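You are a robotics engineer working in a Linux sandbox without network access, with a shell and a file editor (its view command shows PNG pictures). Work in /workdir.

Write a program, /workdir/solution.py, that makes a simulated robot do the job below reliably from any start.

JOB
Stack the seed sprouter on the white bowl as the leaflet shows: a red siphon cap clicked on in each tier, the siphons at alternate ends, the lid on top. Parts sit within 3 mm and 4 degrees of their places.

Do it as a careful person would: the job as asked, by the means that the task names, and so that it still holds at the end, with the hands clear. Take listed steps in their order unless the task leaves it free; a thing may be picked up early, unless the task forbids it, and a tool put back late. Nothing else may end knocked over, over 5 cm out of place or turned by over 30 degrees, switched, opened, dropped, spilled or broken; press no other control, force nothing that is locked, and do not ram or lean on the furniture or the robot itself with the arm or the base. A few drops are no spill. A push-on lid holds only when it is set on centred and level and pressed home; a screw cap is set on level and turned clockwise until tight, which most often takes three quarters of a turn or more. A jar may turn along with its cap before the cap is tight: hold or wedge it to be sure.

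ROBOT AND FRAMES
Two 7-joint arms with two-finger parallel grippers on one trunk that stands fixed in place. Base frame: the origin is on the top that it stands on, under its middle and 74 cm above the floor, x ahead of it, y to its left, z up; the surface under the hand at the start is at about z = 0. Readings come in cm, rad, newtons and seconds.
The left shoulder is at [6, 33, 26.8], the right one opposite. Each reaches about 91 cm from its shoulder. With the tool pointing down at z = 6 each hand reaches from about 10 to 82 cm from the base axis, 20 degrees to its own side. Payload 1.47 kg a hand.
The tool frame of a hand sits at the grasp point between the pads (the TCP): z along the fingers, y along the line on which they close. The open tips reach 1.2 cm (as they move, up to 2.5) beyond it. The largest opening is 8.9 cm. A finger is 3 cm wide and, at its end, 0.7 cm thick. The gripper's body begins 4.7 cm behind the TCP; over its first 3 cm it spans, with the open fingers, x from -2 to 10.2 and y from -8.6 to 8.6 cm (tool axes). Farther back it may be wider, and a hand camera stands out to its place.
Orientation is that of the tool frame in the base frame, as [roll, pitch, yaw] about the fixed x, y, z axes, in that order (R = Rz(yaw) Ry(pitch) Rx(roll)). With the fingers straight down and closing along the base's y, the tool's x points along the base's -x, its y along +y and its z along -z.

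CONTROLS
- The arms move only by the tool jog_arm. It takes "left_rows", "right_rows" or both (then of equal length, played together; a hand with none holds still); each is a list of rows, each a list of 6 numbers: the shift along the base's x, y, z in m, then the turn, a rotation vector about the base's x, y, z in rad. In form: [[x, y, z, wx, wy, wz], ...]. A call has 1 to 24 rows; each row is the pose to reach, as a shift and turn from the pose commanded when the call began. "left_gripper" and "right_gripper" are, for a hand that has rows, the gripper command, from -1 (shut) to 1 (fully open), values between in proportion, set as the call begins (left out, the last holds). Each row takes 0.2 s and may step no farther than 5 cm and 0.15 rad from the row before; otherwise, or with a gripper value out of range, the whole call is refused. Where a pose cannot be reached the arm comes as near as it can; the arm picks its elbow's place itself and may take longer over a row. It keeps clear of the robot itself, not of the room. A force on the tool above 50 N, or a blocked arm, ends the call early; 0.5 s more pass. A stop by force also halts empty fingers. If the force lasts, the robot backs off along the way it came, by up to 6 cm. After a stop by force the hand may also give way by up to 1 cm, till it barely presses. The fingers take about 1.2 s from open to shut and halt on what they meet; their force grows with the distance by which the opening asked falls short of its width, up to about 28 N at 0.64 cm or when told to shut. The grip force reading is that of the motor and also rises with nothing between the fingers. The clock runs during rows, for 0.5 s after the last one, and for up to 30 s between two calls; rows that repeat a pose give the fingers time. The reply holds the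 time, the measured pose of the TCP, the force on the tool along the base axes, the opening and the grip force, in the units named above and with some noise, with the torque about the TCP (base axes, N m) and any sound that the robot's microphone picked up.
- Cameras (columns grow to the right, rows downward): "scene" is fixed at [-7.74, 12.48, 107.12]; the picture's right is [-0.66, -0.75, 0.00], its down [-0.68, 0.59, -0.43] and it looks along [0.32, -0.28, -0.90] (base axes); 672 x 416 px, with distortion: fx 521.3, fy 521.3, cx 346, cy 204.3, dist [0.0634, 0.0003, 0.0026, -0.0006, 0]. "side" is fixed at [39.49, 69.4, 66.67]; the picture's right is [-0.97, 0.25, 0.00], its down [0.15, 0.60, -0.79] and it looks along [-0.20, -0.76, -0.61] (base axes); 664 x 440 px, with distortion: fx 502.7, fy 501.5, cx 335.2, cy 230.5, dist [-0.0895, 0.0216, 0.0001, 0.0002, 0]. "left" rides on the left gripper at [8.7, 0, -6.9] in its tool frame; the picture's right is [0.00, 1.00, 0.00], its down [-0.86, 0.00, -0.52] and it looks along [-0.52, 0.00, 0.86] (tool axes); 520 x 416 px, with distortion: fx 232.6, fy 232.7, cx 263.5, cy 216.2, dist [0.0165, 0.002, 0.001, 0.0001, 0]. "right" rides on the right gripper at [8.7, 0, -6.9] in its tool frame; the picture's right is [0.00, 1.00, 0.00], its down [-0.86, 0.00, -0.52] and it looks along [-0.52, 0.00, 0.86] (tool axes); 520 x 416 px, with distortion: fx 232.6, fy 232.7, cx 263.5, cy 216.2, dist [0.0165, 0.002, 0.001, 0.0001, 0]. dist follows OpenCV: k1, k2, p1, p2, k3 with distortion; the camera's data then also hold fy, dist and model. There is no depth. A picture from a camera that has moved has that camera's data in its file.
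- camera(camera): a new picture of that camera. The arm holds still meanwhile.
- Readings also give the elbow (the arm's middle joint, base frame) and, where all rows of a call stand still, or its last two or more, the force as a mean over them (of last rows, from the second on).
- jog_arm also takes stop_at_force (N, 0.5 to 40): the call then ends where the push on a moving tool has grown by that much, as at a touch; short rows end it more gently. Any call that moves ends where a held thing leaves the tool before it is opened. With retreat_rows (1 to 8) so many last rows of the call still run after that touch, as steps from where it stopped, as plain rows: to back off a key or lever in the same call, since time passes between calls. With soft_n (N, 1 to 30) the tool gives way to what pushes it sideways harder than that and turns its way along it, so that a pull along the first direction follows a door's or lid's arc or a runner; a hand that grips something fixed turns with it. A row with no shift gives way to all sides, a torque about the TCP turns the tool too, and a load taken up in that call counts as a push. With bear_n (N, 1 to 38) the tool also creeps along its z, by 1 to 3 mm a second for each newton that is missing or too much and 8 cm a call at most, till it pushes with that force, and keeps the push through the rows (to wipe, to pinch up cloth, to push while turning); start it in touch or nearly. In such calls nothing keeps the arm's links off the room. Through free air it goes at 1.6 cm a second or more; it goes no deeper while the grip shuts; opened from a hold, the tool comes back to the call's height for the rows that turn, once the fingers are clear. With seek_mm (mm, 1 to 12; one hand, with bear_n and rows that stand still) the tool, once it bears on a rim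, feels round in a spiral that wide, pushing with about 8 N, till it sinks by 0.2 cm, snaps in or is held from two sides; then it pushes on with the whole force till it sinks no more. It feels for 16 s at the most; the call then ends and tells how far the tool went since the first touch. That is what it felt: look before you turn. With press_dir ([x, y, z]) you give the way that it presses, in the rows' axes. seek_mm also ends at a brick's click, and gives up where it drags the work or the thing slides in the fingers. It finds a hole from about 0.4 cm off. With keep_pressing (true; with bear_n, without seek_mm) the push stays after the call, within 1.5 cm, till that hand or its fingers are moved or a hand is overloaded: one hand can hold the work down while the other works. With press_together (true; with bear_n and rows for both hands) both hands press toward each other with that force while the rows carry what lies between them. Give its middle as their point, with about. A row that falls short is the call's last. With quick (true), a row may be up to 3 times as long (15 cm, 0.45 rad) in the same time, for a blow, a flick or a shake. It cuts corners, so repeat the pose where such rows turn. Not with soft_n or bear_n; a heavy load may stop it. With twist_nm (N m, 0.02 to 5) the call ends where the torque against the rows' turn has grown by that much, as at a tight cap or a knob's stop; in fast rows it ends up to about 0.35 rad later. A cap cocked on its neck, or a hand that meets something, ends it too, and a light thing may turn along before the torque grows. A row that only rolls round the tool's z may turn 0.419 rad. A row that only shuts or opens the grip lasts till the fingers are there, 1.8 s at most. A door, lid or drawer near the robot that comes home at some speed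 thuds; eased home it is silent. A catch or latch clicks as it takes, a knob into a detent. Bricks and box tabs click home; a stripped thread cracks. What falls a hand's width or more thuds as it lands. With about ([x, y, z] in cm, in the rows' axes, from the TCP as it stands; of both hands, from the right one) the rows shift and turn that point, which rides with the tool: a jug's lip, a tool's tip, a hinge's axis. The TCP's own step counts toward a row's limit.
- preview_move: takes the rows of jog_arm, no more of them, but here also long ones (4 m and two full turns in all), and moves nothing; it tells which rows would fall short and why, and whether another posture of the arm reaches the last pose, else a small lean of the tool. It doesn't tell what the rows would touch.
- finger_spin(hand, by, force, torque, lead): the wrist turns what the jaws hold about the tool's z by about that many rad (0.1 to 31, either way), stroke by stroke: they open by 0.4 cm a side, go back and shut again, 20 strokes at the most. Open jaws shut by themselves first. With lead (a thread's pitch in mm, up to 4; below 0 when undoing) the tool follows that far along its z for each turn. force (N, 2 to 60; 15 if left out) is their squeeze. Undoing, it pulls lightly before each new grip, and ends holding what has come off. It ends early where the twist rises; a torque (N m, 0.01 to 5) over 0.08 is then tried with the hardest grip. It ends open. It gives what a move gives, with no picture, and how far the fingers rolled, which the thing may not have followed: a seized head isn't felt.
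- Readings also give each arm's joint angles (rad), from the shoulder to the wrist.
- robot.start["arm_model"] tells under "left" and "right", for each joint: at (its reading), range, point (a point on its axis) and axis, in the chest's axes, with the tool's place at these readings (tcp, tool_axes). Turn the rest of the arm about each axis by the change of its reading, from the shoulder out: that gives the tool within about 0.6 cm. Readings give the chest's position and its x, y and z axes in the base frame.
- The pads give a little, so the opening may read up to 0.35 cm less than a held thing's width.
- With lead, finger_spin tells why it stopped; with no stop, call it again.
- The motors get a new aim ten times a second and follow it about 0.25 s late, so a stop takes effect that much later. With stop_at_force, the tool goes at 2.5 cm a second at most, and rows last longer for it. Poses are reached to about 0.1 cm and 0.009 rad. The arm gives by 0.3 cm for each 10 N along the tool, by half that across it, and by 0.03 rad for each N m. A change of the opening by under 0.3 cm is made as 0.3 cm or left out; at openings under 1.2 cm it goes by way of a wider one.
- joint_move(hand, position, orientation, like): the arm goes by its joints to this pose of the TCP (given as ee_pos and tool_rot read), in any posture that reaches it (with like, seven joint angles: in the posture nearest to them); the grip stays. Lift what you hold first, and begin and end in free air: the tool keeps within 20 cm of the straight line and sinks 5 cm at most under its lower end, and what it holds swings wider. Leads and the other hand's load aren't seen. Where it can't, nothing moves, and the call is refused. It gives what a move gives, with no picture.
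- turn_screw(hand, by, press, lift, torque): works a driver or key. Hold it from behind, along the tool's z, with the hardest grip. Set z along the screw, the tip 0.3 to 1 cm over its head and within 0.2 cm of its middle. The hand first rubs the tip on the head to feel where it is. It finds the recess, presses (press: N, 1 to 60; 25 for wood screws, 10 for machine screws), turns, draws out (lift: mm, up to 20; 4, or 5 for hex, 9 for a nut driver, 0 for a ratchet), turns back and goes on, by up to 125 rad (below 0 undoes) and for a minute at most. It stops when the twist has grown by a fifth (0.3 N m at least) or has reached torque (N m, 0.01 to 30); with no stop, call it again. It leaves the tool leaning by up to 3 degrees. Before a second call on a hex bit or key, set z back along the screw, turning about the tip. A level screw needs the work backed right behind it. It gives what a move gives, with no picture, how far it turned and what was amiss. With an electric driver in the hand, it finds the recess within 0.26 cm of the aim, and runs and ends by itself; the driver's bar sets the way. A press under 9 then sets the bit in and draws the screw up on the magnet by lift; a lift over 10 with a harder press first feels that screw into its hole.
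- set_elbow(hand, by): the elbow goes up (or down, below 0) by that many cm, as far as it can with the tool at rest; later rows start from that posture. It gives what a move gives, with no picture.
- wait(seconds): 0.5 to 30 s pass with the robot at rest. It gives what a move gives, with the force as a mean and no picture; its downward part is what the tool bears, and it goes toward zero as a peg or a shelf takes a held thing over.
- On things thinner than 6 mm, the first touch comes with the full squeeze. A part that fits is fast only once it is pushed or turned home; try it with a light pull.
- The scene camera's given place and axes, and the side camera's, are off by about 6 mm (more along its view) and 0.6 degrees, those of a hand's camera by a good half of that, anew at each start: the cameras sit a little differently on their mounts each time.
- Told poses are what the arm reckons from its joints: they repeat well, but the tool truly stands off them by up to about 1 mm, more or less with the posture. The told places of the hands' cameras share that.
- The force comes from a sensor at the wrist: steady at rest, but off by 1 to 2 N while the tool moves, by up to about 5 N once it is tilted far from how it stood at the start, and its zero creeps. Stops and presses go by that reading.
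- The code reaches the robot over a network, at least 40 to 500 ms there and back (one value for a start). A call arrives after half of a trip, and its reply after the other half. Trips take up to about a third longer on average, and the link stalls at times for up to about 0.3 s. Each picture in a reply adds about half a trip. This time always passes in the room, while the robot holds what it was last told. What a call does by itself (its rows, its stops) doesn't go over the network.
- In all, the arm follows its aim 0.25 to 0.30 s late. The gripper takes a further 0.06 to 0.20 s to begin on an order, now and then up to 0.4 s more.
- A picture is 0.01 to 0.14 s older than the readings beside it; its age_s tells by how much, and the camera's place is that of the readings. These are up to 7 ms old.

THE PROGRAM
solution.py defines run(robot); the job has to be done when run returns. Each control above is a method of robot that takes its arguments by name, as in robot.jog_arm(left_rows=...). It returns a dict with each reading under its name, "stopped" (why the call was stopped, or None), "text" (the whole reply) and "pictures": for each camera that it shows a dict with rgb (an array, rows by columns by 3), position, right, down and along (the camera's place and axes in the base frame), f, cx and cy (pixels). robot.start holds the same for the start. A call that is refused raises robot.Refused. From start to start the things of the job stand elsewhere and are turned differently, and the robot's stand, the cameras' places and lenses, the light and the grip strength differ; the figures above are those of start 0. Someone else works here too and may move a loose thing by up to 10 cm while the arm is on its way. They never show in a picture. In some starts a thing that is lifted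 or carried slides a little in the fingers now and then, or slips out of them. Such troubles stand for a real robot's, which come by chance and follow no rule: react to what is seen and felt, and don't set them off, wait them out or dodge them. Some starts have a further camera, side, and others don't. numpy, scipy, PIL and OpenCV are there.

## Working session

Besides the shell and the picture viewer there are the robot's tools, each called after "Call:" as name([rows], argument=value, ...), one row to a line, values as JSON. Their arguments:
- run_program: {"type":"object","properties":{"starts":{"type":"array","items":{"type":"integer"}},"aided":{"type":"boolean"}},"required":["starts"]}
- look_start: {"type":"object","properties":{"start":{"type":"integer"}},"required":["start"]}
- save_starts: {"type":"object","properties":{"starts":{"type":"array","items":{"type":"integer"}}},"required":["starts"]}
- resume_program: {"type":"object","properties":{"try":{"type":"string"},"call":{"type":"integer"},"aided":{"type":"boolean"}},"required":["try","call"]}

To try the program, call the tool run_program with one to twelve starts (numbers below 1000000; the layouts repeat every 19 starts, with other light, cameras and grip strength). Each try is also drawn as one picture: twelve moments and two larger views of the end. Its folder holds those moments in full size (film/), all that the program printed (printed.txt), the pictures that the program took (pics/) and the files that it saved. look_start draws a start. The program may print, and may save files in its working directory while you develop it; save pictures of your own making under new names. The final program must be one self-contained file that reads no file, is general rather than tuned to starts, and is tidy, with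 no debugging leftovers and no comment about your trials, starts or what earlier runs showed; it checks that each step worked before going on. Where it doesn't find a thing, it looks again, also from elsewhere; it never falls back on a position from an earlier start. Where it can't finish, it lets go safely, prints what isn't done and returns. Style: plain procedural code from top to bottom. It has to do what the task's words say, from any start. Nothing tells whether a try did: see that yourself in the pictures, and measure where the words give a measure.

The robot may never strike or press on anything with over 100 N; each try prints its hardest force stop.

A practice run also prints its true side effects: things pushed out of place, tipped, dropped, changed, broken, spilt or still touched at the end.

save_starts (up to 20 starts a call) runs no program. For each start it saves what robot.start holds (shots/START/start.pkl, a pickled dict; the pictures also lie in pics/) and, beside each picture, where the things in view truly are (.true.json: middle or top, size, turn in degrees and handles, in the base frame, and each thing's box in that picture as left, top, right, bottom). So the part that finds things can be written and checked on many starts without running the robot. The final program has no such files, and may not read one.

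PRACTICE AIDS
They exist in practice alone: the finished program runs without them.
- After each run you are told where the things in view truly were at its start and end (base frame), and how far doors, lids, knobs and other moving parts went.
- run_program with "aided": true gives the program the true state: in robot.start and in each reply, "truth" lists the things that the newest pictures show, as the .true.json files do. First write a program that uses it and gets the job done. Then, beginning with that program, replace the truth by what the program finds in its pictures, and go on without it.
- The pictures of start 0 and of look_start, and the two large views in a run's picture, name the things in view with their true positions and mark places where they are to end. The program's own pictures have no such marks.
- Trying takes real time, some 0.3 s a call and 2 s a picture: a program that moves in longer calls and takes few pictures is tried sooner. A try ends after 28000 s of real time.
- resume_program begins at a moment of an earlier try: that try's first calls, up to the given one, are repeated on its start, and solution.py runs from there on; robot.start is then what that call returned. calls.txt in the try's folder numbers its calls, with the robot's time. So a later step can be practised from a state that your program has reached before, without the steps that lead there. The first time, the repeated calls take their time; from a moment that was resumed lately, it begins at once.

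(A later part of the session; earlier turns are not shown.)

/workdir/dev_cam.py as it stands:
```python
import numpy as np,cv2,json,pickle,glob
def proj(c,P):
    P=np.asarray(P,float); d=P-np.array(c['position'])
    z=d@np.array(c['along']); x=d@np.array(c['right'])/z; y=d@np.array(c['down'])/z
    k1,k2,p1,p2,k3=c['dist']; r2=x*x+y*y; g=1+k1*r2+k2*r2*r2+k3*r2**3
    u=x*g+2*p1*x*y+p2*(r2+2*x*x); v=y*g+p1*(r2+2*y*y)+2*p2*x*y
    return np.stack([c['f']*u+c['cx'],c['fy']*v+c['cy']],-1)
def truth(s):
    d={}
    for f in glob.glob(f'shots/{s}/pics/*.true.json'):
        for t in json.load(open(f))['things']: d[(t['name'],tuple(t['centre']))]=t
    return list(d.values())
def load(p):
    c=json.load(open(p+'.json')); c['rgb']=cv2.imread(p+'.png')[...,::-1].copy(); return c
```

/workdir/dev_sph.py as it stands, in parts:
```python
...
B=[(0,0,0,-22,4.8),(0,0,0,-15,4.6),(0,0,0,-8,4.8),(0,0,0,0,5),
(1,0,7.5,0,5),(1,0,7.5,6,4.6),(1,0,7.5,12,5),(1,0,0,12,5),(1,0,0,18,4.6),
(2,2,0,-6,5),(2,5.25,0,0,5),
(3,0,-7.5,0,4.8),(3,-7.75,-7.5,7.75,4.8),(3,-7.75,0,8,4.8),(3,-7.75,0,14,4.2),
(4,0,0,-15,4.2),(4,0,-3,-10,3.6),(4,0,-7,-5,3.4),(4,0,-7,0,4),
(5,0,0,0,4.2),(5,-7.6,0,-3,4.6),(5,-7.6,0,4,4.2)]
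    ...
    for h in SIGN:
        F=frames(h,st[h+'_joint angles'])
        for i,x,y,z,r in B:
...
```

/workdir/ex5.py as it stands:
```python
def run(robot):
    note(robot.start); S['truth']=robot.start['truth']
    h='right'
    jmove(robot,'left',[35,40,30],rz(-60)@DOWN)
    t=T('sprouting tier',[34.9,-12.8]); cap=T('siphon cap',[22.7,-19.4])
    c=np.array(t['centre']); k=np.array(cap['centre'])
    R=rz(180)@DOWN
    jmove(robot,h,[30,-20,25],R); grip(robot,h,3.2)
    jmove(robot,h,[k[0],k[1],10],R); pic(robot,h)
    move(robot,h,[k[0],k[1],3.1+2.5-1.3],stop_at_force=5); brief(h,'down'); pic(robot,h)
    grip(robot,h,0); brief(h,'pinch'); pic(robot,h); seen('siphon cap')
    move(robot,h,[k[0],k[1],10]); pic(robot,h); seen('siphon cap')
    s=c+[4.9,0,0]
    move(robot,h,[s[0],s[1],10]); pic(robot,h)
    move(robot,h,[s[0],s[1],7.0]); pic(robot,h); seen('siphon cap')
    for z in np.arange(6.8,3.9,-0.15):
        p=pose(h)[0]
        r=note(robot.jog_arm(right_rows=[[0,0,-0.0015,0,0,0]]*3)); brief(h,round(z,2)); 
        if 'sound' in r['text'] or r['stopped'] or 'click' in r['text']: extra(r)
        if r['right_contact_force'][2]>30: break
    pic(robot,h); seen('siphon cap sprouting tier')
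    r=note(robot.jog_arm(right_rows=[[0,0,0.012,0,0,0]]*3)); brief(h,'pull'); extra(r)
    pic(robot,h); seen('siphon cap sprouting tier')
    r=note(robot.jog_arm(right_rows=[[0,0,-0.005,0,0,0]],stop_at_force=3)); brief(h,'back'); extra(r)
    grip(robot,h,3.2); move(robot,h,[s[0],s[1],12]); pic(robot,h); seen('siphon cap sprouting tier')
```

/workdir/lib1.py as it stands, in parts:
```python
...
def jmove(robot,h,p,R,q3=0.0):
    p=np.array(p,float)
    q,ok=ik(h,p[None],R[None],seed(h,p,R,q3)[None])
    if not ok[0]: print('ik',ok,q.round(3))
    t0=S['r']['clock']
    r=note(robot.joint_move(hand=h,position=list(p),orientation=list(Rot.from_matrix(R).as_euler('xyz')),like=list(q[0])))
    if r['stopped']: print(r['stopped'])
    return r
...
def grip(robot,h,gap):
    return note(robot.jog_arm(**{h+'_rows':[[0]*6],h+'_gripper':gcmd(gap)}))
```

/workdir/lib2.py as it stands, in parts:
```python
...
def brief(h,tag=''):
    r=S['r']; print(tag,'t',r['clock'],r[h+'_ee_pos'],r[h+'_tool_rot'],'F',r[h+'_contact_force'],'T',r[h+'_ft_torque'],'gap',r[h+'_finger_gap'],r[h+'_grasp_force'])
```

View /workdir/v/a.png

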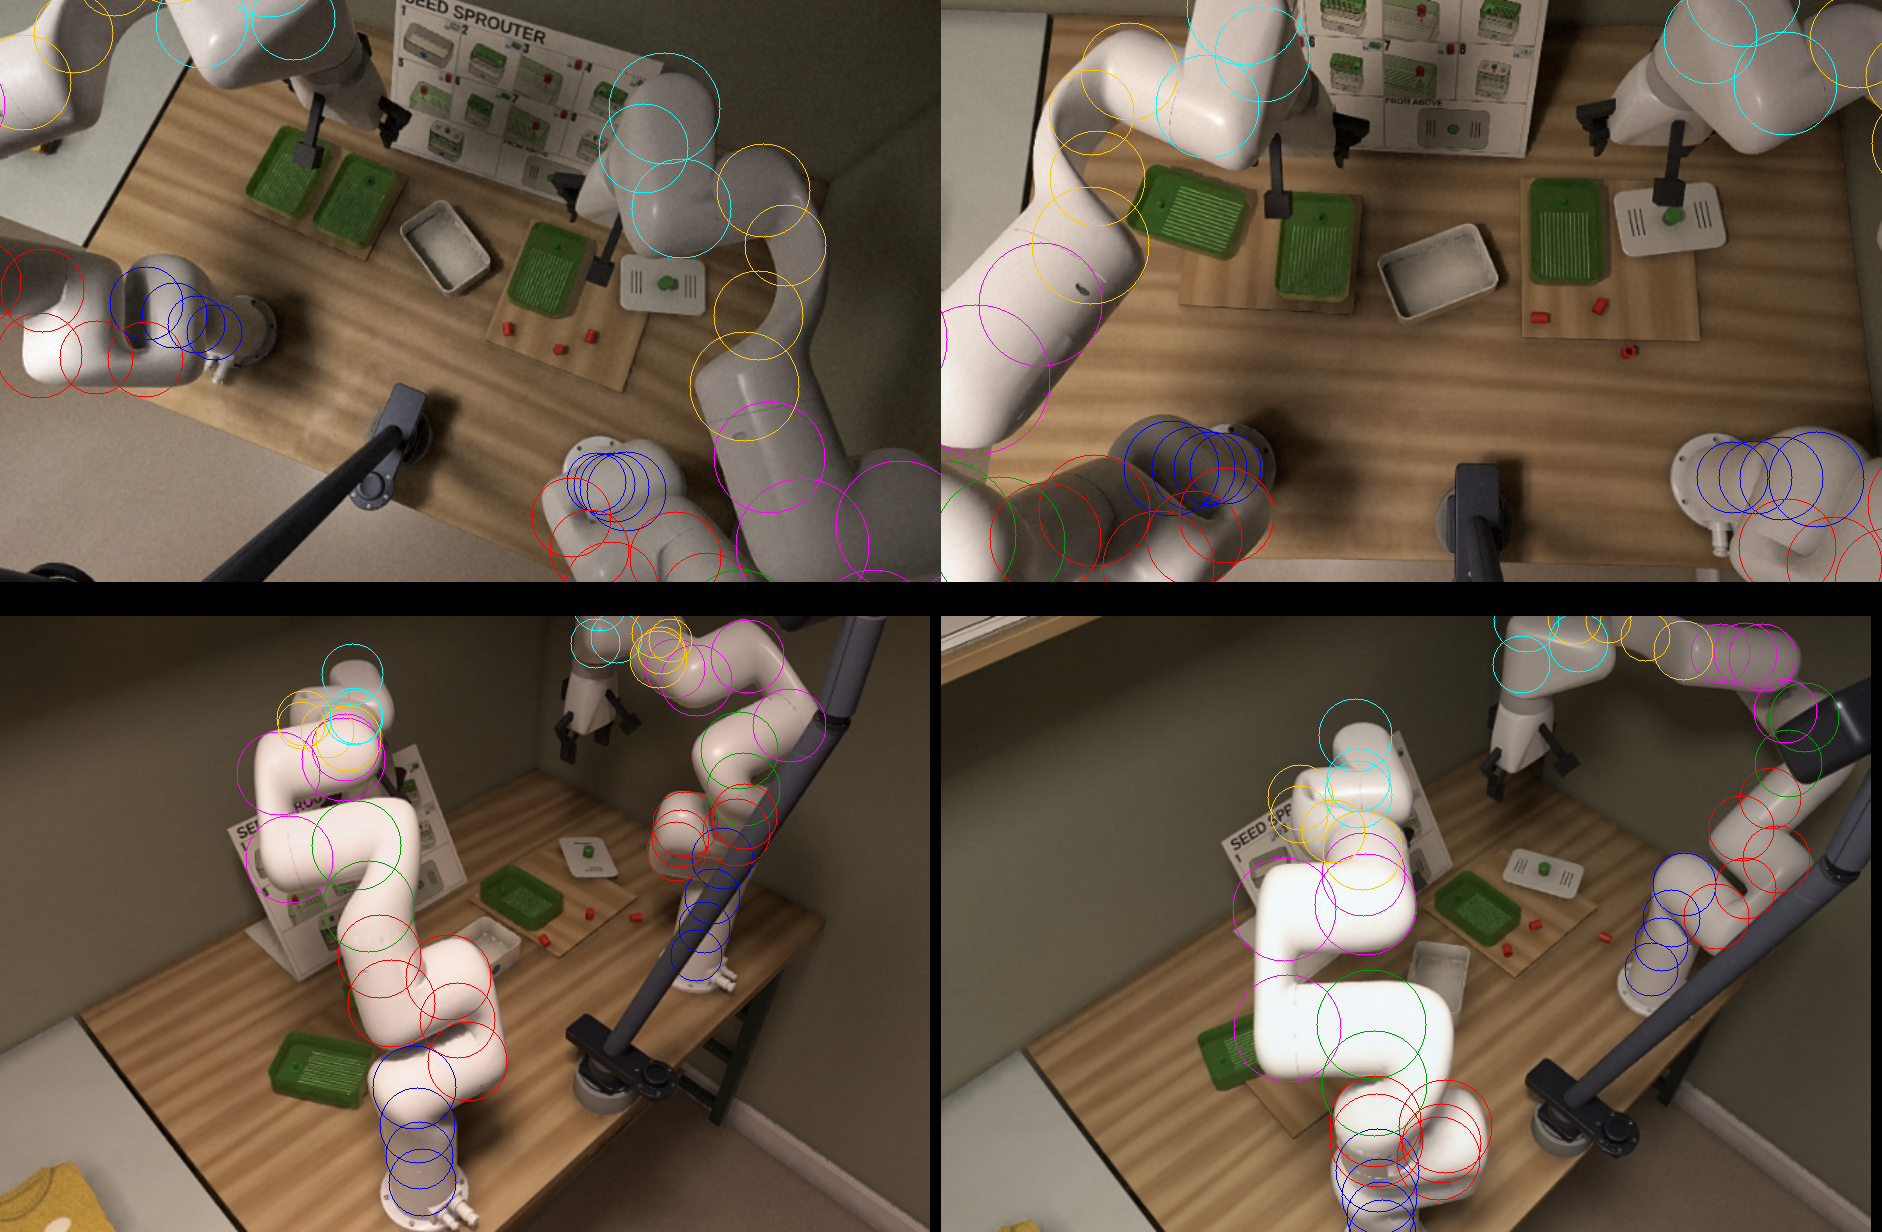

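```bash
mkdir -p /workdir/src; cd /workdir; cat > src/a_head.py <<'E'
"""Stack the seed sprouter on its bowl in the leaflet's order: tier, cap, tier, cap, tier, cap, lid.

Lengths are in cm, forces in N.  A thing is a dict with its kind, its place p and its axes R.
The origin of a bowl or tier is the middle of its rim, with x toward the (first) siphon; that of
the lid is the middle of its upper face; that of a cap is its middle, with z toward its shut end.
"""
import cv2
import numpy as np
from scipy.ndimage import gaussian_filter1d, map_coordinates
from scipy.optimize import least_squares
from scipy.spatial.distance import cdist
from scipy.spatial.transform import Rotation

# ---------------------------------------------------------------- the parts

HALF_LENGTH, HALF_WIDTH, CORNER = 7.5, 5.0, 1.6
WALL = 0.28
BOWL_HEIGHT = 4.8
TIER_RISE = 3.4             # from rim to rim in the stack
FOOT = 0.6                  # how far a tier or the lid reaches into the rim below it
LID_PLATE = 0.3
KNOB_RADIUS, KNOB_HEIGHT = 1.1, 2.0
CAP_RADIUS, CAP_HALF = 0.85, 1.1
SPIGOT = np.array([4.85, 0.0, -3.2])     # the cap's seat in a tier
BOARD = 0.9
LEAFLET_HALF, LEAFLET_DEPTH, LEAFLET_HEIGHT = 21.0, 19.3, 26.5
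DEPTH = {"bowl": BOWL_HEIGHT, "tier": TIER_RISE + FOOT, "lid": LID_PLATE + FOOT}

# ---------------------------------------------------------------- the robot

HANDS = ("right", "left")
MIRROR = {"left": -1.0, "right": 1.0}
SHOULDER = {"left": np.array([6.0, 33.0, 26.8]), "right": np.array([6.0, -33.0, 26.8])}
LINKS = np.array([[0, 0, 0], [0, 0, 0], [0, 0, 29.3], [5.25, 0, 0], [-7.75, 0, 34.25], [0, 0, 0], [-7.6, 0, 9.7]])
JOINT_MIN = np.array([-3.05, -2.02, -3.05, 0.45, -3.05, -1.65, -3.05])
JOINT_MAX = np.array([3.05, 2.05, 3.05, 3.159, 3.05, 3.10, 3.05])
JOINT_SPARE = np.array([0.25, 0.2, 0.25, 0.1, 0.2, 0.15, 0.25])
# Balls that fill the right arm (the left one mirrors it): link, place in the link's frame, radius.
ARM_BALLS = np.array([
    (0, 0, 0, -28.8, 6.5), (0, 0, 0, -22, 4.8), (0, 0, 0, -17, 4.6), (0, 0, 0, -12, 4.6), (0, 0, 0, -6, 4.8),
    (0, 0, 0, 0, 5), (1, 0, 7.5, 0, 5), (1, 0, 7.5, 6, 4.6), (1, 0, 7.5, 12, 5), (1, 0, 0, 12, 5),
    (1, 0, 0, 18, 4.6), (2, 2, 0, -6, 5), (2, 5.25, 0, 0, 5), (3, 0, -7.5, 0, 4.8), (3, -7.75, -7.5, 7.75, 4.8),
    (3, -7.75, 0, 8, 4.8), (3, -7.75, 0, 14, 4.2), (4, 0, 0, -15, 4.2), (4, 0, -3, -10, 3.6), (4, 0, -7, -5, 3.4),
    (4, 0, -7, 0, 4), (5, 0, 0, 0, 4.2), (5, -7.6, 0, -3, 4.6), (5, -7.6, 0, 4, 4.2)])
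# The post between the arms, as balls in the base frame.
POST_BALLS = np.array([(0, 0, 0, 6), (5, 0, 9, 4.5), (0, 0, 9, 4.5), (-7, 0, 9, 4.5)]
                      + [(-0.255 * (z - 10), 0, z, 3) for z in range(14, 75, 4)])
CAMERA_PLACE = np.array([8.7, 0.0, -6.9])           # in the tool frame
CAMERA_ALONG = np.array([-0.516, 0.0, 0.856])
WIDE = 8.9
UP = np.array([0.0, 0.0, 1.0])

# What the program knows: the newest readings, the cameras' corrections and the things on the table.
state = {}


def turn(axis, degrees):
    return Rotation.from_euler(axis, degrees, degrees=True).as_matrix()


def unit(v):
    return v / np.maximum(np.linalg.norm(v, axis=-1, keepdims=True), 1e-9)


def yaw_of(R):
    return np.degrees(np.arctan2(R[1, 0], R[0, 0]))


def tilt_of(R):
    return np.degrees(np.arccos(np.clip(R[2, 2], -1, 1)))


def angle_between(A, B):
    return np.degrees(Rotation.from_matrix(A @ B.T).magnitude())


def wrap(degrees):
    return (degrees + 180) % 360 - 180


def thing(kind, p, R):
    return {"kind": kind, "p": np.array(p, float), "R": np.array(R, float)}


def tool_axes(yaw, lean=0.0):
    """Fingers down, camera toward yaw; a lean above 0 raises the camera's side."""
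    return turn("z", yaw) @ turn("y", -lean) @ np.diag([1.0, -1.0, -1.0])


def tip_reach(gap):
    """How far the finger tips stand beyond the TCP at this opening."""
    return np.sqrt(5.5 ** 2 - (gap / 2 - 0.9) ** 2) - 3.0


def other(hand):
    return "left" if hand == "right" else "right"


E
cat > src/b_motion.py <<'E'
# ---------------------------------------------------------------- kinematics

def forward(hand, q):
    """For many sets of joint angles: TCP, tool axes, and each link's origin and axes."""
    q = np.atleast_2d(q)
    R = np.tile(np.eye(3), (len(q), 1, 1))
    p = np.tile(SHOULDER[hand], (len(q), 1))
    origins, frames = [], []
    for i in range(7):
        p = p + R @ LINKS[i]
        angle = q[:, i:i + 1] * (1.0 if i % 2 else MIRROR[hand])
        c, s = np.cos(angle), np.sin(angle)
        x, y, z = R[:, :, 0], R[:, :, 1], R[:, :, 2]
        R = np.stack([c * x - s * z, y, s * x + c * z] if i % 2 else [c * x + s * y, c * y - s * x, z], -1)
        origins.append(p)
        frames.append(R)
    return p + 15.0 * R[:, :, 2], R * [-1, -1, 1], np.stack(origins, 1), np.stack(frames, 1)


def inverse(hand, p, R, q, rounds):
    """Joint angles near q that reach the poses p, R, and which of them do."""
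    q = np.array(q, float)
    miss = np.ones(len(q))
    for _ in range(rounds):
        todo = np.flatnonzero(miss > 5e-4)
        if not len(todo):
            break
        tcp, tool, origins, frames = forward(hand, q[todo])
        axes = np.where((np.arange(7) % 2 == 1)[:, None], frames[..., 1], MIRROR[hand] * frames[..., 2])
        error = np.hstack([(p[todo] - tcp) / 25, Rotation.from_matrix(R[todo] @ tool.transpose(0, 2, 1)).as_rotvec()])
        J = np.concatenate([np.cross(axes, tcp[:, None] - origins) / 25, axes], 2)
        step = (J @ np.linalg.solve(J.transpose(0, 2, 1) @ J + 1e-3 * np.eye(6), error[..., None]))[..., 0]
        q[todo] += step * np.minimum(1, 0.5 / (np.abs(step).max(1, keepdims=True) + 1e-9))
        miss[todo] = np.abs(error).max(1)
    return q, miss < 2e-3


def first_guesses(hand, p, R):
    """Postures to begin the search from: the elbow up or to a side, the wrist straight or turned over."""
    w = p - 24.7 * R[:, :, 2] - SHOULDER[hand]
    heading = np.arctan2(w[:, 1], w[:, 0])
    pitch = np.arctan2(R[:, 0, 2] * np.cos(heading) + R[:, 1, 2] * np.sin(heading), R[:, 2, 2]) % (2 * np.pi)
    guesses = []
    for swivel, roll in ((0, 0), (0.7, 0), (-0.7, 0), (0, 2.6), (0, -2.6), (0.7, 1.5), (-0.7, -1.5)):
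        out = np.maximum(np.hypot(w[:, 0], w[:, 1]) - 7 * np.cos(roll), 5)
        d = np.clip(np.hypot(out, w[:, 2]), 16, 63)
        q2 = 1.394 - np.arctan2(w[:, 2], out) - np.arccos((29.77 ** 2 + d * d - 35.12 ** 2) / (2 * 29.77 * d))
        q4 = 3.542 - np.arccos((29.77 ** 2 + 35.12 ** 2 - d * d) / (2 * 29.77 * 35.12))
        zero = np.zeros(len(p))
        q6 = (pitch - q2 - q4) * (1 if abs(roll) < 2 else -1)
        q = np.stack([MIRROR[hand] * heading - swivel, q2, zero + swivel, q4, zero + roll, q6, zero], 1)
        rest = forward(hand, q)[1].transpose(0, 2, 1) @ R
        q[:, 6] = MIRROR[hand] * np.arctan2(rest[:, 1, 0] - rest[:, 0, 1], rest[:, 0, 0] + rest[:, 1, 1])
        guesses.append(q)
    return np.stack(guesses, 1)


# ---------------------------------------------------------------- keeping clear

def hand_balls(gap):
    """Balls that fill a hand, in the tool frame: place, radius, and the room that each is to keep."""
    tip = tip_reach(gap)
    balls = [(0, 0, -16.5, 4.4, 0.8), (9.3, 0, -8.3, 2.0, 0.5), (6, 0, -10.7, 1.2, 0.5)]
    for s in (-1, 1):
        balls += [(0, 2 * s, -8, 3.3, 0.6), (0, 1.3 * s, -12, 3.7, 0.6), (1.5, 3.6 * s, -6, 1.6, 0.5),
                  (-1.2, 3.6 * s, -6, 1.6, 0.5), (-4.5, 0.8 * s, -9.4, 1.9, 0.4),
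                  (0, s * (4 + 0.37 * gap), -4.9, 1.4, 0.4), (0, s * (gap / 2 + 1.3), tip - 4.4, 1.3, 0.3)]
        balls += [(x, s * (gap / 2 + 0.35), tip - 0.35, 0.36, 0.1) for x in (-1.15, -0.4, 0.4, 1.15)]
        balls += [(x, s * (gap / 2 + 0.65), tip - z, 0.66, 0.1) for x in (-0.9, 0, 0.9) for z in (1.7, 2.9)]
    return np.array(balls)


def outline(inset=0.0, per_side=0):
    """Points round the rounded rectangle of bowl, tiers and lid."""
    points = []
    for k, (sx, sy) in enumerate(((1, 1), (-1, 1), (-1, -1), (1, -1))):
        angles = (k + np.linspace(0, 1, 7)) * np.pi / 2
        arc = (CORNER - inset) * np.stack([np.cos(angles), np.sin(angles)], 1)
        points.append(arc + [sx * (HALF_LENGTH - CORNER), sy * (HALF_WIDTH - CORNER)])
    for k in range(4):
        points[k] = np.vstack([points[k], np.linspace(points[k][-1], points[(k + 1) % 4][0], per_side + 2)[1:-1]])
    return np.vstack(points)


def load_balls(load):
    """Balls round a held thing, whose pose is given in the tool frame."""
    if load["kind"] == "cap":
        return np.array([[*load["p"], 1.0, 0.0]])
    ring = outline(0.5, 4)[::2]
    heights = {-0.5, 0.5 - DEPTH[load["kind"]]}
    points = np.vstack([np.c_[ring, np.full(len(ring), z)] for z in heights]) @ load["R"].T + load["p"]
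    return np.c_[points, np.full(len(points), 0.5), np.full(len(points), 0.3)]


def robot_balls(hand, q, gap, load=None):
    """Centres of the balls of an arm, its hand and its load; their radii, room and link numbers."""
    tcp, tool, origins, frames = forward(hand, q)
    links = ARM_BALLS[:, 0].astype(int)
    local = ARM_BALLS[:, 1:4] * [1, MIRROR[hand], 1]
    arm = origins[:, links] + np.einsum("nkij,kj->nki", frames[:, links], local)
    end = hand_balls(gap) if load is None else np.vstack([hand_balls(gap), load_balls(load)])
    centres = np.concatenate([arm, tcp[:, None] + end[:, :3] @ tool.transpose(0, 2, 1)], 1)
    return (centres, np.r_[ARM_BALLS[:, 4], end[:, 3]], np.r_[np.full(len(links), 1.0), end[:, 4]],
            np.r_[links, np.full(len(end), 7)])


def prism_distance(across, z, bottom, top):
    along = np.maximum(z - top, bottom - z)
    return np.hypot(np.maximum(across, 0), np.maximum(along, 0)) + np.minimum(np.maximum(across, along), 0)


def distance_to(item, points):
    """Signed distance of points from a thing."""
    v = (points - item["p"]) @ item["R"]
    x, y, z = v[..., 0], v[..., 1], v[..., 2]
    if item["kind"] == "cap":
        return prism_distance(np.hypot(x, y) - CAP_RADIUS, z, -CAP_HALF, CAP_HALF)
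    if item["kind"] == "leaflet":
        ramp = (z * LEAFLET_DEPTH - x * LEAFLET_HEIGHT) / np.hypot(LEAFLET_DEPTH, LEAFLET_HEIGHT)
        return np.maximum(np.maximum(ramp, z - LEAFLET_HEIGHT), np.abs(y) - LEAFLET_HALF) - 1.0
    a, b = np.abs(x) - HALF_LENGTH + CORNER, np.abs(y) - HALF_WIDTH + CORNER
    across = np.hypot(np.maximum(a, 0), np.maximum(b, 0)) + np.minimum(np.maximum(a, b), 0) - CORNER
    if item["kind"] == "lid":
        knob = prism_distance(np.hypot(x, y) - KNOB_RADIUS, z, 0, KNOB_HEIGHT)
        return np.minimum(prism_distance(across, z, -DEPTH["lid"], 0), knob)
    bottom = -DEPTH[item["kind"]]
    walls = prism_distance(np.abs(across + WALL / 2) - WALL / 2, z, bottom, 0)
    return np.minimum(walls, prism_distance(across, z, bottom, bottom + 0.6))


def stack_parts():
    """The bowl and what has been stacked on it."""
    bowl = state["bowl"]
    if bowl is None:
        return []
    return [bowl] + [tier_seat(level) for level in range(state["level"])]


def tier_seat(level):
    """Where the tier of this level belongs: the siphons lie at alternate ends."""
    bowl = state["bowl"]
    return thing("tier", bowl["p"] + UP * TIER_RISE * (level + 1), bowl["R"] @ turn("z", 180 * level))


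def obstacles(spare=()):
    items = stack_parts() + state["tiers"] + state["caps"] + [state["lid"], state["leaflet"]]
    return [item for item in items if item is not None and not any(item is s for s in spare)]


def ball_gaps(centres, radii, balls):
    gaps = cdist(centres.reshape(-1, 3), balls[:, :3]) - balls[:, 3]
    return gaps.min(1).reshape(centres.shape[:2]) - radii


def clearance(hand, q, gap, load=None, spare=(), alone=False):
    """The least room to spare of each posture; below 0 it comes too near something."""
    centres, radii, room, links = robot_balls(hand, q, gap, load)
    moving = links >= 1
    C, r = centres[:, moving], radii[moving] + room[moving]
    ground = np.where(room[moving] > 0.35, BOARD, -0.25)
    front = state["front"] - C[..., 0]
    spaces = [np.minimum(C[..., 2] - ground, np.minimum(front, C[..., 1] - state["side"])) - r]
    spaces += [distance_to(item, C) - r for item in obstacles(spare)]
    rest, rest_radii, _, rest_links = robot_balls(other(hand), joints(other(hand)), opening(other(hand)))
    rest = np.c_[rest[0], rest_radii + np.where(rest_links == 0, 0.0, 1.0)]
    spaces.append(ball_gaps(C, r, np.vstack([POST_BALLS, rest[rest_links == 0] if alone else rest])))
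    least = np.min(spaces, axis=(0, 2))
    for near, far in ((links <= 1, links >= 4), ((links == 2) | (links == 3), links >= 5), (links == 4, links == 7)):
        gaps = np.linalg.norm(centres[:, near, None] - centres[:, None, far], axis=3)
        least = np.minimum(least, (gaps - radii[near, None] - radii[far]).min((1, 2)) - 0.5)
    return least


def best_postures(hand, routes, gap, load=None, spare=(), alone=False):
    """Routes are lists of tool poses that lie a short straight move apart.

    Gives the cost of each route (inf: not to be done) and the posture at its last pose.
    """
    places = np.array([[p for p, _ in route] for route in routes])
    axes = np.array([[R for _, R in route] for route in routes])
    q = first_guesses(hand, places[:, 0], axes[:, 0])
    owner = np.repeat(np.arange(len(routes)), q.shape[1])
    q = q.reshape(-1, 7)
    cost = np.zeros(len(q))
    for k in range(places.shape[1]):
        q, good = inverse(hand, places[owner, k], axes[owner, k], q, 12 if k else 25)
        if k == 0:
            q = np.where(np.arange(7) % 2 == 0, (q + np.pi) % (2 * np.pi) - np.pi, q)
        good &= ((q > JOINT_MIN + JOINT_SPARE) & (q < JOINT_MAX - JOINT_SPARE)).all(1)
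        q, owner, cost = q[good], owner[good], cost[good]
        if not len(q):
            break
        room = clearance(hand, q, gap, load, spare, alone)
        awkward = (0.6 * np.abs(q[:, 2]) + 0.4 * np.abs(q[:, 4]) + 3 * np.maximum(0.35 - np.abs(q[:, 5]), 0)
                   + np.maximum(np.abs(q[:, 6]) - 2.3, 0) + 3 * np.maximum(q[:, 3] - 2.9, 0))
        cost += (awkward + 1.5 * np.maximum(1 - room, 0)) / places.shape[1]
        q, owner, cost = q[room > 0], owner[room > 0], cost[room > 0]
    cost += 0.15 * np.abs(q - joints(hand)).max(1, initial=0)
    costs, postures = np.full(len(routes), np.inf), np.zeros((len(routes), 7))
    for i in np.argsort(-cost):
        costs[owner[i]], postures[owner[i]] = cost[i], q[i]
    return costs, postures


def line_between(a, b):
    return np.linspace(a, b, int(np.abs(b - a)[:6].max() / 0.06 + np.abs(b - a)[6] / 0.15) + 3)


def find_path(hand, goal, gap, load):
    """Postures to pass through on the way to goal, or None."""
    start = joints(hand)
    least = min(0.0, clearance(hand, np.array([start, goal]), gap, load).min() - 0.05)

    def free(a, b):
        line = line_between(a, b)
        ends = np.minimum(np.arange(len(line)), np.arange(len(line))[::-1])
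        return (clearance(hand, line, gap, load) > least + np.minimum(0.1 * ends, 0.3)).all()

    if free(start, goal):
        return [goal]
    tcp, tool = forward(hand, np.array([start, goal]))[:2]
    for rise in (4, 8, 14):
        (a, b), good = inverse(hand, tcp + UP * rise, tool, np.array([start, goal]), 20)
        if good.all() and (np.array([a, b]) > JOINT_MIN).all() and (np.array([a, b]) < JOINT_MAX).all():
            for path in ([a, goal], [b, goal], [a, b, goal]):
                if all(free(u, v) for u, v in zip([start] + path, path)):
                    return path
    random = np.random.default_rng(1)
    trees = [[[start]], [[goal]]]
    for k in range(400):
        grow, meet = trees[k % 2], trees[1 - k % 2]
        base = grow[random.integers(len(grow))]
        via = base[-1] + random.uniform(0, 0.6) * (meet[0][0] - base[-1]) + random.normal(0, 0.35, 7)
        via = np.clip(via, JOINT_MIN + JOINT_SPARE, JOINT_MAX - JOINT_SPARE)
        if forward(hand, via)[2][0, :, 2].max() < 70 and free(base[-1], via):
            grow.append(base + [via])
            near = min(meet, key=lambda branch: np.abs(branch[-1] - via).sum() + len(branch))
            if free(via, near[-1]):
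                path = grow[-1] + near[::-1]
                return (path[::-1] if k % 2 else path)[1:]
    return None


# ---------------------------------------------------------------- moving

def call(control, **arguments):
    """Use a control and keep its readings."""
    reply = getattr(state["robot"], control)(**arguments)
    state["read"].update(reply)
    return reply


def joints(hand):
    return np.array(state["read"][hand + "_joint angles"], float)


def opening(hand):
    return state["read"][hand + "_finger_gap"]


def force(hand):
    return np.array(state["read"][hand + "_contact_force"], float)


def pose(hand):
    read = state["read"]
    return np.array(read[hand + "_ee_pos"], float), Rotation.from_euler("xyz", read[hand + "_tool_rot"]).as_matrix()


def set_gap(hand, gap):
    command = float(np.clip(2 * gap / WIDE - 1, -1, 1))
    for _ in range(2):
        if gap == 0 or abs(opening(hand) - gap) > 0.3:
            call("jog_arm", **{hand + "_rows": [[0.0] * 6], hand + "_gripper": command})
        if gap == 0 and state["read"][hand + "_grasp_force"] > 10:
            break


def jog(hand, p, R=None, pace=2.5, **options):
    """A straight move to a pose, at pace cm a row; tells why it stopped, if it did."""
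    p0, R0 = pose(hand)
    shift = (p - p0) / 100
    rotation = np.zeros(3) if R is None else Rotation.from_matrix(R @ R0.T).as_rotvec()
    count = int(np.clip(np.ceil(max(np.linalg.norm(p - p0) / pace, np.linalg.norm(rotation) / 0.1)), 1, 24))
    rows = [(np.r_[shift, rotation] * (k + 1) / count).tolist() for k in range(count)]
    return call("jog_arm", **{hand + "_rows": rows}, **options)["stopped"]


def shift_by(hand, shift, **options):
    return jog(hand, pose(hand)[0] + shift, **options)


def joint_line(hand, goal):
    """Go by the joints, in pieces short enough to stay on the path that was checked."""
    line = line_between(joints(hand), goal)
    tcp, tool = forward(hand, line)[:2]
    chord = np.linspace(tcp[0], tcp[-1], len(tcp))
    if np.linalg.norm(tcp - chord, axis=1).max() > 10 or min(tcp[0, 2], tcp[-1, 2]) - tcp[:, 2].min() > 3:
        return joint_line(hand, line[len(line) // 2]) and joint_line(hand, goal)
    try:
        reply = call("joint_move", hand=hand, position=tcp[-1].tolist(), like=goal.tolist(),
                     orientation=Rotation.from_matrix(tool[-1]).as_euler("xyz").tolist())
    except state["robot"].Refused as refusal:
        log("refused", hand, goal.round(2), refusal)
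        return False
    if reply["stopped"] or np.abs(joints(hand) - goal).max() > 0.25:
        log("joint_move", hand, reply["stopped"], goal.round(2), joints(hand))
    return not reply["stopped"]


def travel(hand, goal):
    """Take the hand, and what it holds, to a posture through free air."""
    path = find_path(hand, goal, opening(hand), state["load"][hand])
    if path is None:
        log("no path", hand, joints(hand), goal.round(2))
    return path is not None and all(joint_line(hand, q) for q in path)


E
cat > dev_env.py <<'E'
import sys,pickle,time,glob,json
import numpy as np
from dev_cam import truth
np.set_printoptions(precision=2,suppress=True,linewidth=200)
def log(*a): print(*a)
for f in sorted(glob.glob('/workdir/src/[a-e]_*.py')): exec(compile(open(f).read(),f,'exec'))
def true_thing(t):
    c=np.array(t['centre'],float); R=turn('z',t['yaw']); n=t['name']
    if n=='drip bowl': return thing('bowl',c+UP*2.4,R)
    if n=='sprouting tier': return thing('tier',c+UP*2,R)
    if n=='sprouter lid': return thing('lid',c-UP*0.55,R)
    if n=='siphon cap': return thing('cap',c,R@turn('y',t['tilt']))
    if 'leaflet' in n:
        R=turn('z',t['yaw']+90); return thing('leaflet',c*[1,1,0]-R[:,0]*9.65,R)
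    return thing(n,c,R)
def set_truth(ts):
    T=[true_thing(t) for t in ts]; g=lambda k:[t for t in T if t['kind']==k]
    b=g('siphon board')[0]['p']
    state.update(bowl=g('bowl')[0],level=0,tiers=g('tier'),caps=g('cap'),lid=g('lid')[0],leaflet=g('leaflet')[0],front=b[0]+37.3,side=b[1]-35,load={'left':None,'right':None})
def setup(s):
    st=pickle.load(open(f'/workdir/shots/{s}/start.pkl','rb')); state['read']=dict(st); set_truth(truth(s)); return st
E
cat > dev_t1.py <<'E'
from dev_env import *
for s in range(19):
    st=setup(s); t0=time.time()
    state['read']['left_joint angles']=[0,-0.9,0,2.2,0,1.6,0]; state['read']['right_joint angles']=[0,-0.9,0,2.2,0,1.6,0]
    state['tiers']=[t for t in state['tiers'] if t['p'][1]>state['bowl']['p'][1]]; state['level']=1
    for cap in state['caps']:
        out=[]
        for h in HANDS:
          for lean in (0,-35):
            routes=[]
            for yaw in range(0,360,30):
                R=tool_axes(yaw,lean); p=cap['p']-R[:,2]*2.0
                routes.append([(p,R),(p+UP*6,R)])
            c,q=best_postures(h,routes,3.2,spare=[cap],alone=True)
            out.append(''.join('.' if not np.isfinite(x) else ('f' if abs(qq[4])>2 else str(min(9,int(x)))) for x,qq in zip(c,q)))
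        print(s,cap['p'],round(np.hypot(*(cap['p']-SHOULDER['right'])[:2]),1),*out,round(time.time()-t0,1))
E
python3 dev_t1.py | awk '{print}' | head -60
```

```text
0 [ 17.7 -28.4   2. ] 12.6 ............ .00........1 000100..0000 .01.1....... 0.1
0 [ 19.1 -32.2   1.8] 13.1 ............ 00.........0 001110..0000 01.21....... 0.1
0 [ 16.7 -36.2   1.8] 11.2 ............ .0........00 .0..1..0..0. .10......... 0.2
1 [ 22.9 -10.1   1.8] 28.5 000000001000 0...011...00 0000.0000000 0...12000000 0.1
1 [ 22.7 -19.4   2. ] 21.5 ............ 00000.....00 000110000000 0001110..000 0.1
1 [ 26.9 -23.8   1.8] 22.8 111112.21111 00000....10. 000010000000 000111...... 0.2
2 [ 29.3 -24.1   1.8] 24.9 000000110000 00.00f...000 0000.0000000 00.1111..... 0.1
2 [ 28.1 -32.3   1.8] 22.1 ............ 0000...f.00. 0000.0000000 .00110...... 0.1
2 [ 22.8 -35.8   1.1] 17.0 ............ .0.......100 000110000000 .1.11....... 0.2
3 [ 29.  -20.4   1.8] 26.2 000000010000 0...11...100 0000.0000000 0...f10.0... 0.1
3 [ 27.7 -29.4   2. ] 22.0 ............ 00001....000 000010000000 .00110...... 0.1
3 [ 20.6 -35.3   0.9] 14.8 ............ ............ 000.1..00000 ............ 0.2
4 [27.6 -9.3  1.8] 32.1 000000011000 .....011f100 0000.0000000 .....1000000 0.1
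4 [ 29.5 -17.8   1.8] 28.0 0000000.0000 000100...100 0000.0000000 0001210100.0 0.1
4 [ 23.1 -21.6   1.1] 20.6 ............ .0.11.....10 000110000000 .1.1111....1 0.2
5 [ 27.7 -13.4   2. ] 29.2 000000011000 00.000.f.100 0000.0000000 00.111000000 0.1
5 [ 30.8 -20.3   1.8] 27.9 000000010000 000001...001 0000.0000000 000111010... 0.1
5 [ 22.1 -29.7   0.8] 16.4 ............ ............ 000110000000 ............ 0.2
6 [ 28.9 -23.3   1.8] 24.9 000000110000 00..0f...000 0000.0000000 00..110.0... 0.1
6 [ 28.  -29.    1.8] 22.4 ............ 00001....000 000010000000 .00110...... 0.1
6 [ 19.5 -39.4   0.9] 14.9 ............ ............ ............ ............ 0.2
7 [ 29.  -17.5   1.7] 27.7 .0000..1000. ..........00 .000...0000. ......010..0 0.1
7 [ 27.9 -29.3   2. ] 22.2 ............ 00001....000 000010000000 .00110...... 0.1
7 [ 21.7 -36.1   0.9] 16.0 ............ ............ 000.10100000 ............ 0.2
8 [19.3 -1.8  1.8] 33.9 000000.0.000 0...0..1f.10 0000.0.00000 0...f..10.00 0.1
8 [ 17.8 -13.7   2. ] 22.6 1111112.2111 0000.1...... 000110000000 0011.200.00. 0.1
8 [ 10.7 -23.7   0.9] 10.4 ............ ............ ....2....... ............ 0.2
9 [ 29.7 -20.1   1.8] 27.0 000000010000 .....1...100 0000.0000000 .....10.0... 0.1
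9 [ 30.  -28.4   1.8] 24.4 000000110000 00000f..f0.0 0000.0000000 .00110...... 0.1
9 [ 19.  -36.2   0.9] 13.4 ............ ............ 000.1..00000 ............ 0.2
10 [ 17.7 -12.8   2. ] 23.3 1111111.2111 00.........0 000110000000 00....00.000 0.1
10 [ 18.1 -20.7   1.8] 17.3 ............ 00000......0 000110000000 0011110..000 0.1
10 [ 10.3 -23.3   0.9] 10.6 ............ ............ .1..1.....1. ............ 0.2
11 [21.  -6.4  1.8] 30.5 00000000.000 00....1...00 0000.0000000 01....100000 0.1
11 [ 18.8 -14.1   2. ] 22.8 1111112.2111 000000....10 000110000000 0011210..000 0.1
11 [ 10.9 -21.4   0.9] 12.6 ............ ............ 000.1000..00 ............ 0.2
12 [ 22.7 -18.4   2. ] 22.2 ............ 00.001....00 000110000000 00.1110..000 0.1
12 [ 22.7 -24.4   2. ] 18.8 ............ 00000.....0. 000110000000 000111...... 0.1
12 [ 19.  -27.5   1.2] 14.1 ............ .00.......1. 000110..0000 .11.11...... 0.2
13 [ 27.7 -13.4   2. ] 29.2 000000011000 00..00.f.100 0000.0000000 00..11000000 0.1
13 [ 30.7 -21.8   1.8] 27.1 000000010000 000001...00. 0000.0000000 0001110.0... 0.1
13 [ 20.8 -25.8   0.9] 16.5 ............ ............ 000110010000 ............ 0.2
14 [ 25.2 -24.3   1.8] 21.1 ............ 000.0.....00 000110000000 000.11...... 0.1
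14 [ 22.7 -29.4   2. ] 17.1 ............ 0000......00 000110000000 000110...... 0.1
14 [ 24.2 -37.5   1.8] 18.7 ............ 000......000 ............ .00.1....... 0.2
15 [23.  -7.8  1.8] 30.4 .0000..0.00. ......0...00 .000...0000. ......000000 0.1
15 [ 22.9 -15.8   1.8] 24.1 0000000.1000 00..00....00 000010000000 00..110..000 0.1
15 [ 17.1 -21.2   0.9] 16.2 ............ ............ 000110000000 ............ 0.2
16 [ 29.  -14.1   1.8] 29.8 .0000..1000. ......1f..0. .000...0000. ......000.0. 0.1
16 [ 28.6 -26.2   2. ] 23.6 111011111111 00000....01. 0000.0000000 000111...... 0.1
16 [ 28.5 -30.2   1.8] 22.7 121112221112 0..0.....00. 0000.1000001 ...1........ 0.2
17 [ 23.2 -11.9   1.8] 27.2 000000001000 0..1001.f.00 0000.0000000 0..211001.00 0.1
17 [ 23.  -23.3   2. ] 19.6 ............ 00000.....0. 000110000000 000111...... 0.1
17 [ 15.  -27.2   0.9] 10.7 ............ ............ 1....1...1.1 ............ 0.2
18 [ 17.9 -10.3   1.8] 25.6 000000001000 00....1...10 000110000000 00....00.000 0.1
18 [ 17.7 -19.4   2. ] 17.9 ............ 000001...... 000110000000 0011110..00. 0.1
18 [ 11.4 -21.1   0.9] 13.1 ............ ............ 000.1000..00 ............ 0.2
```

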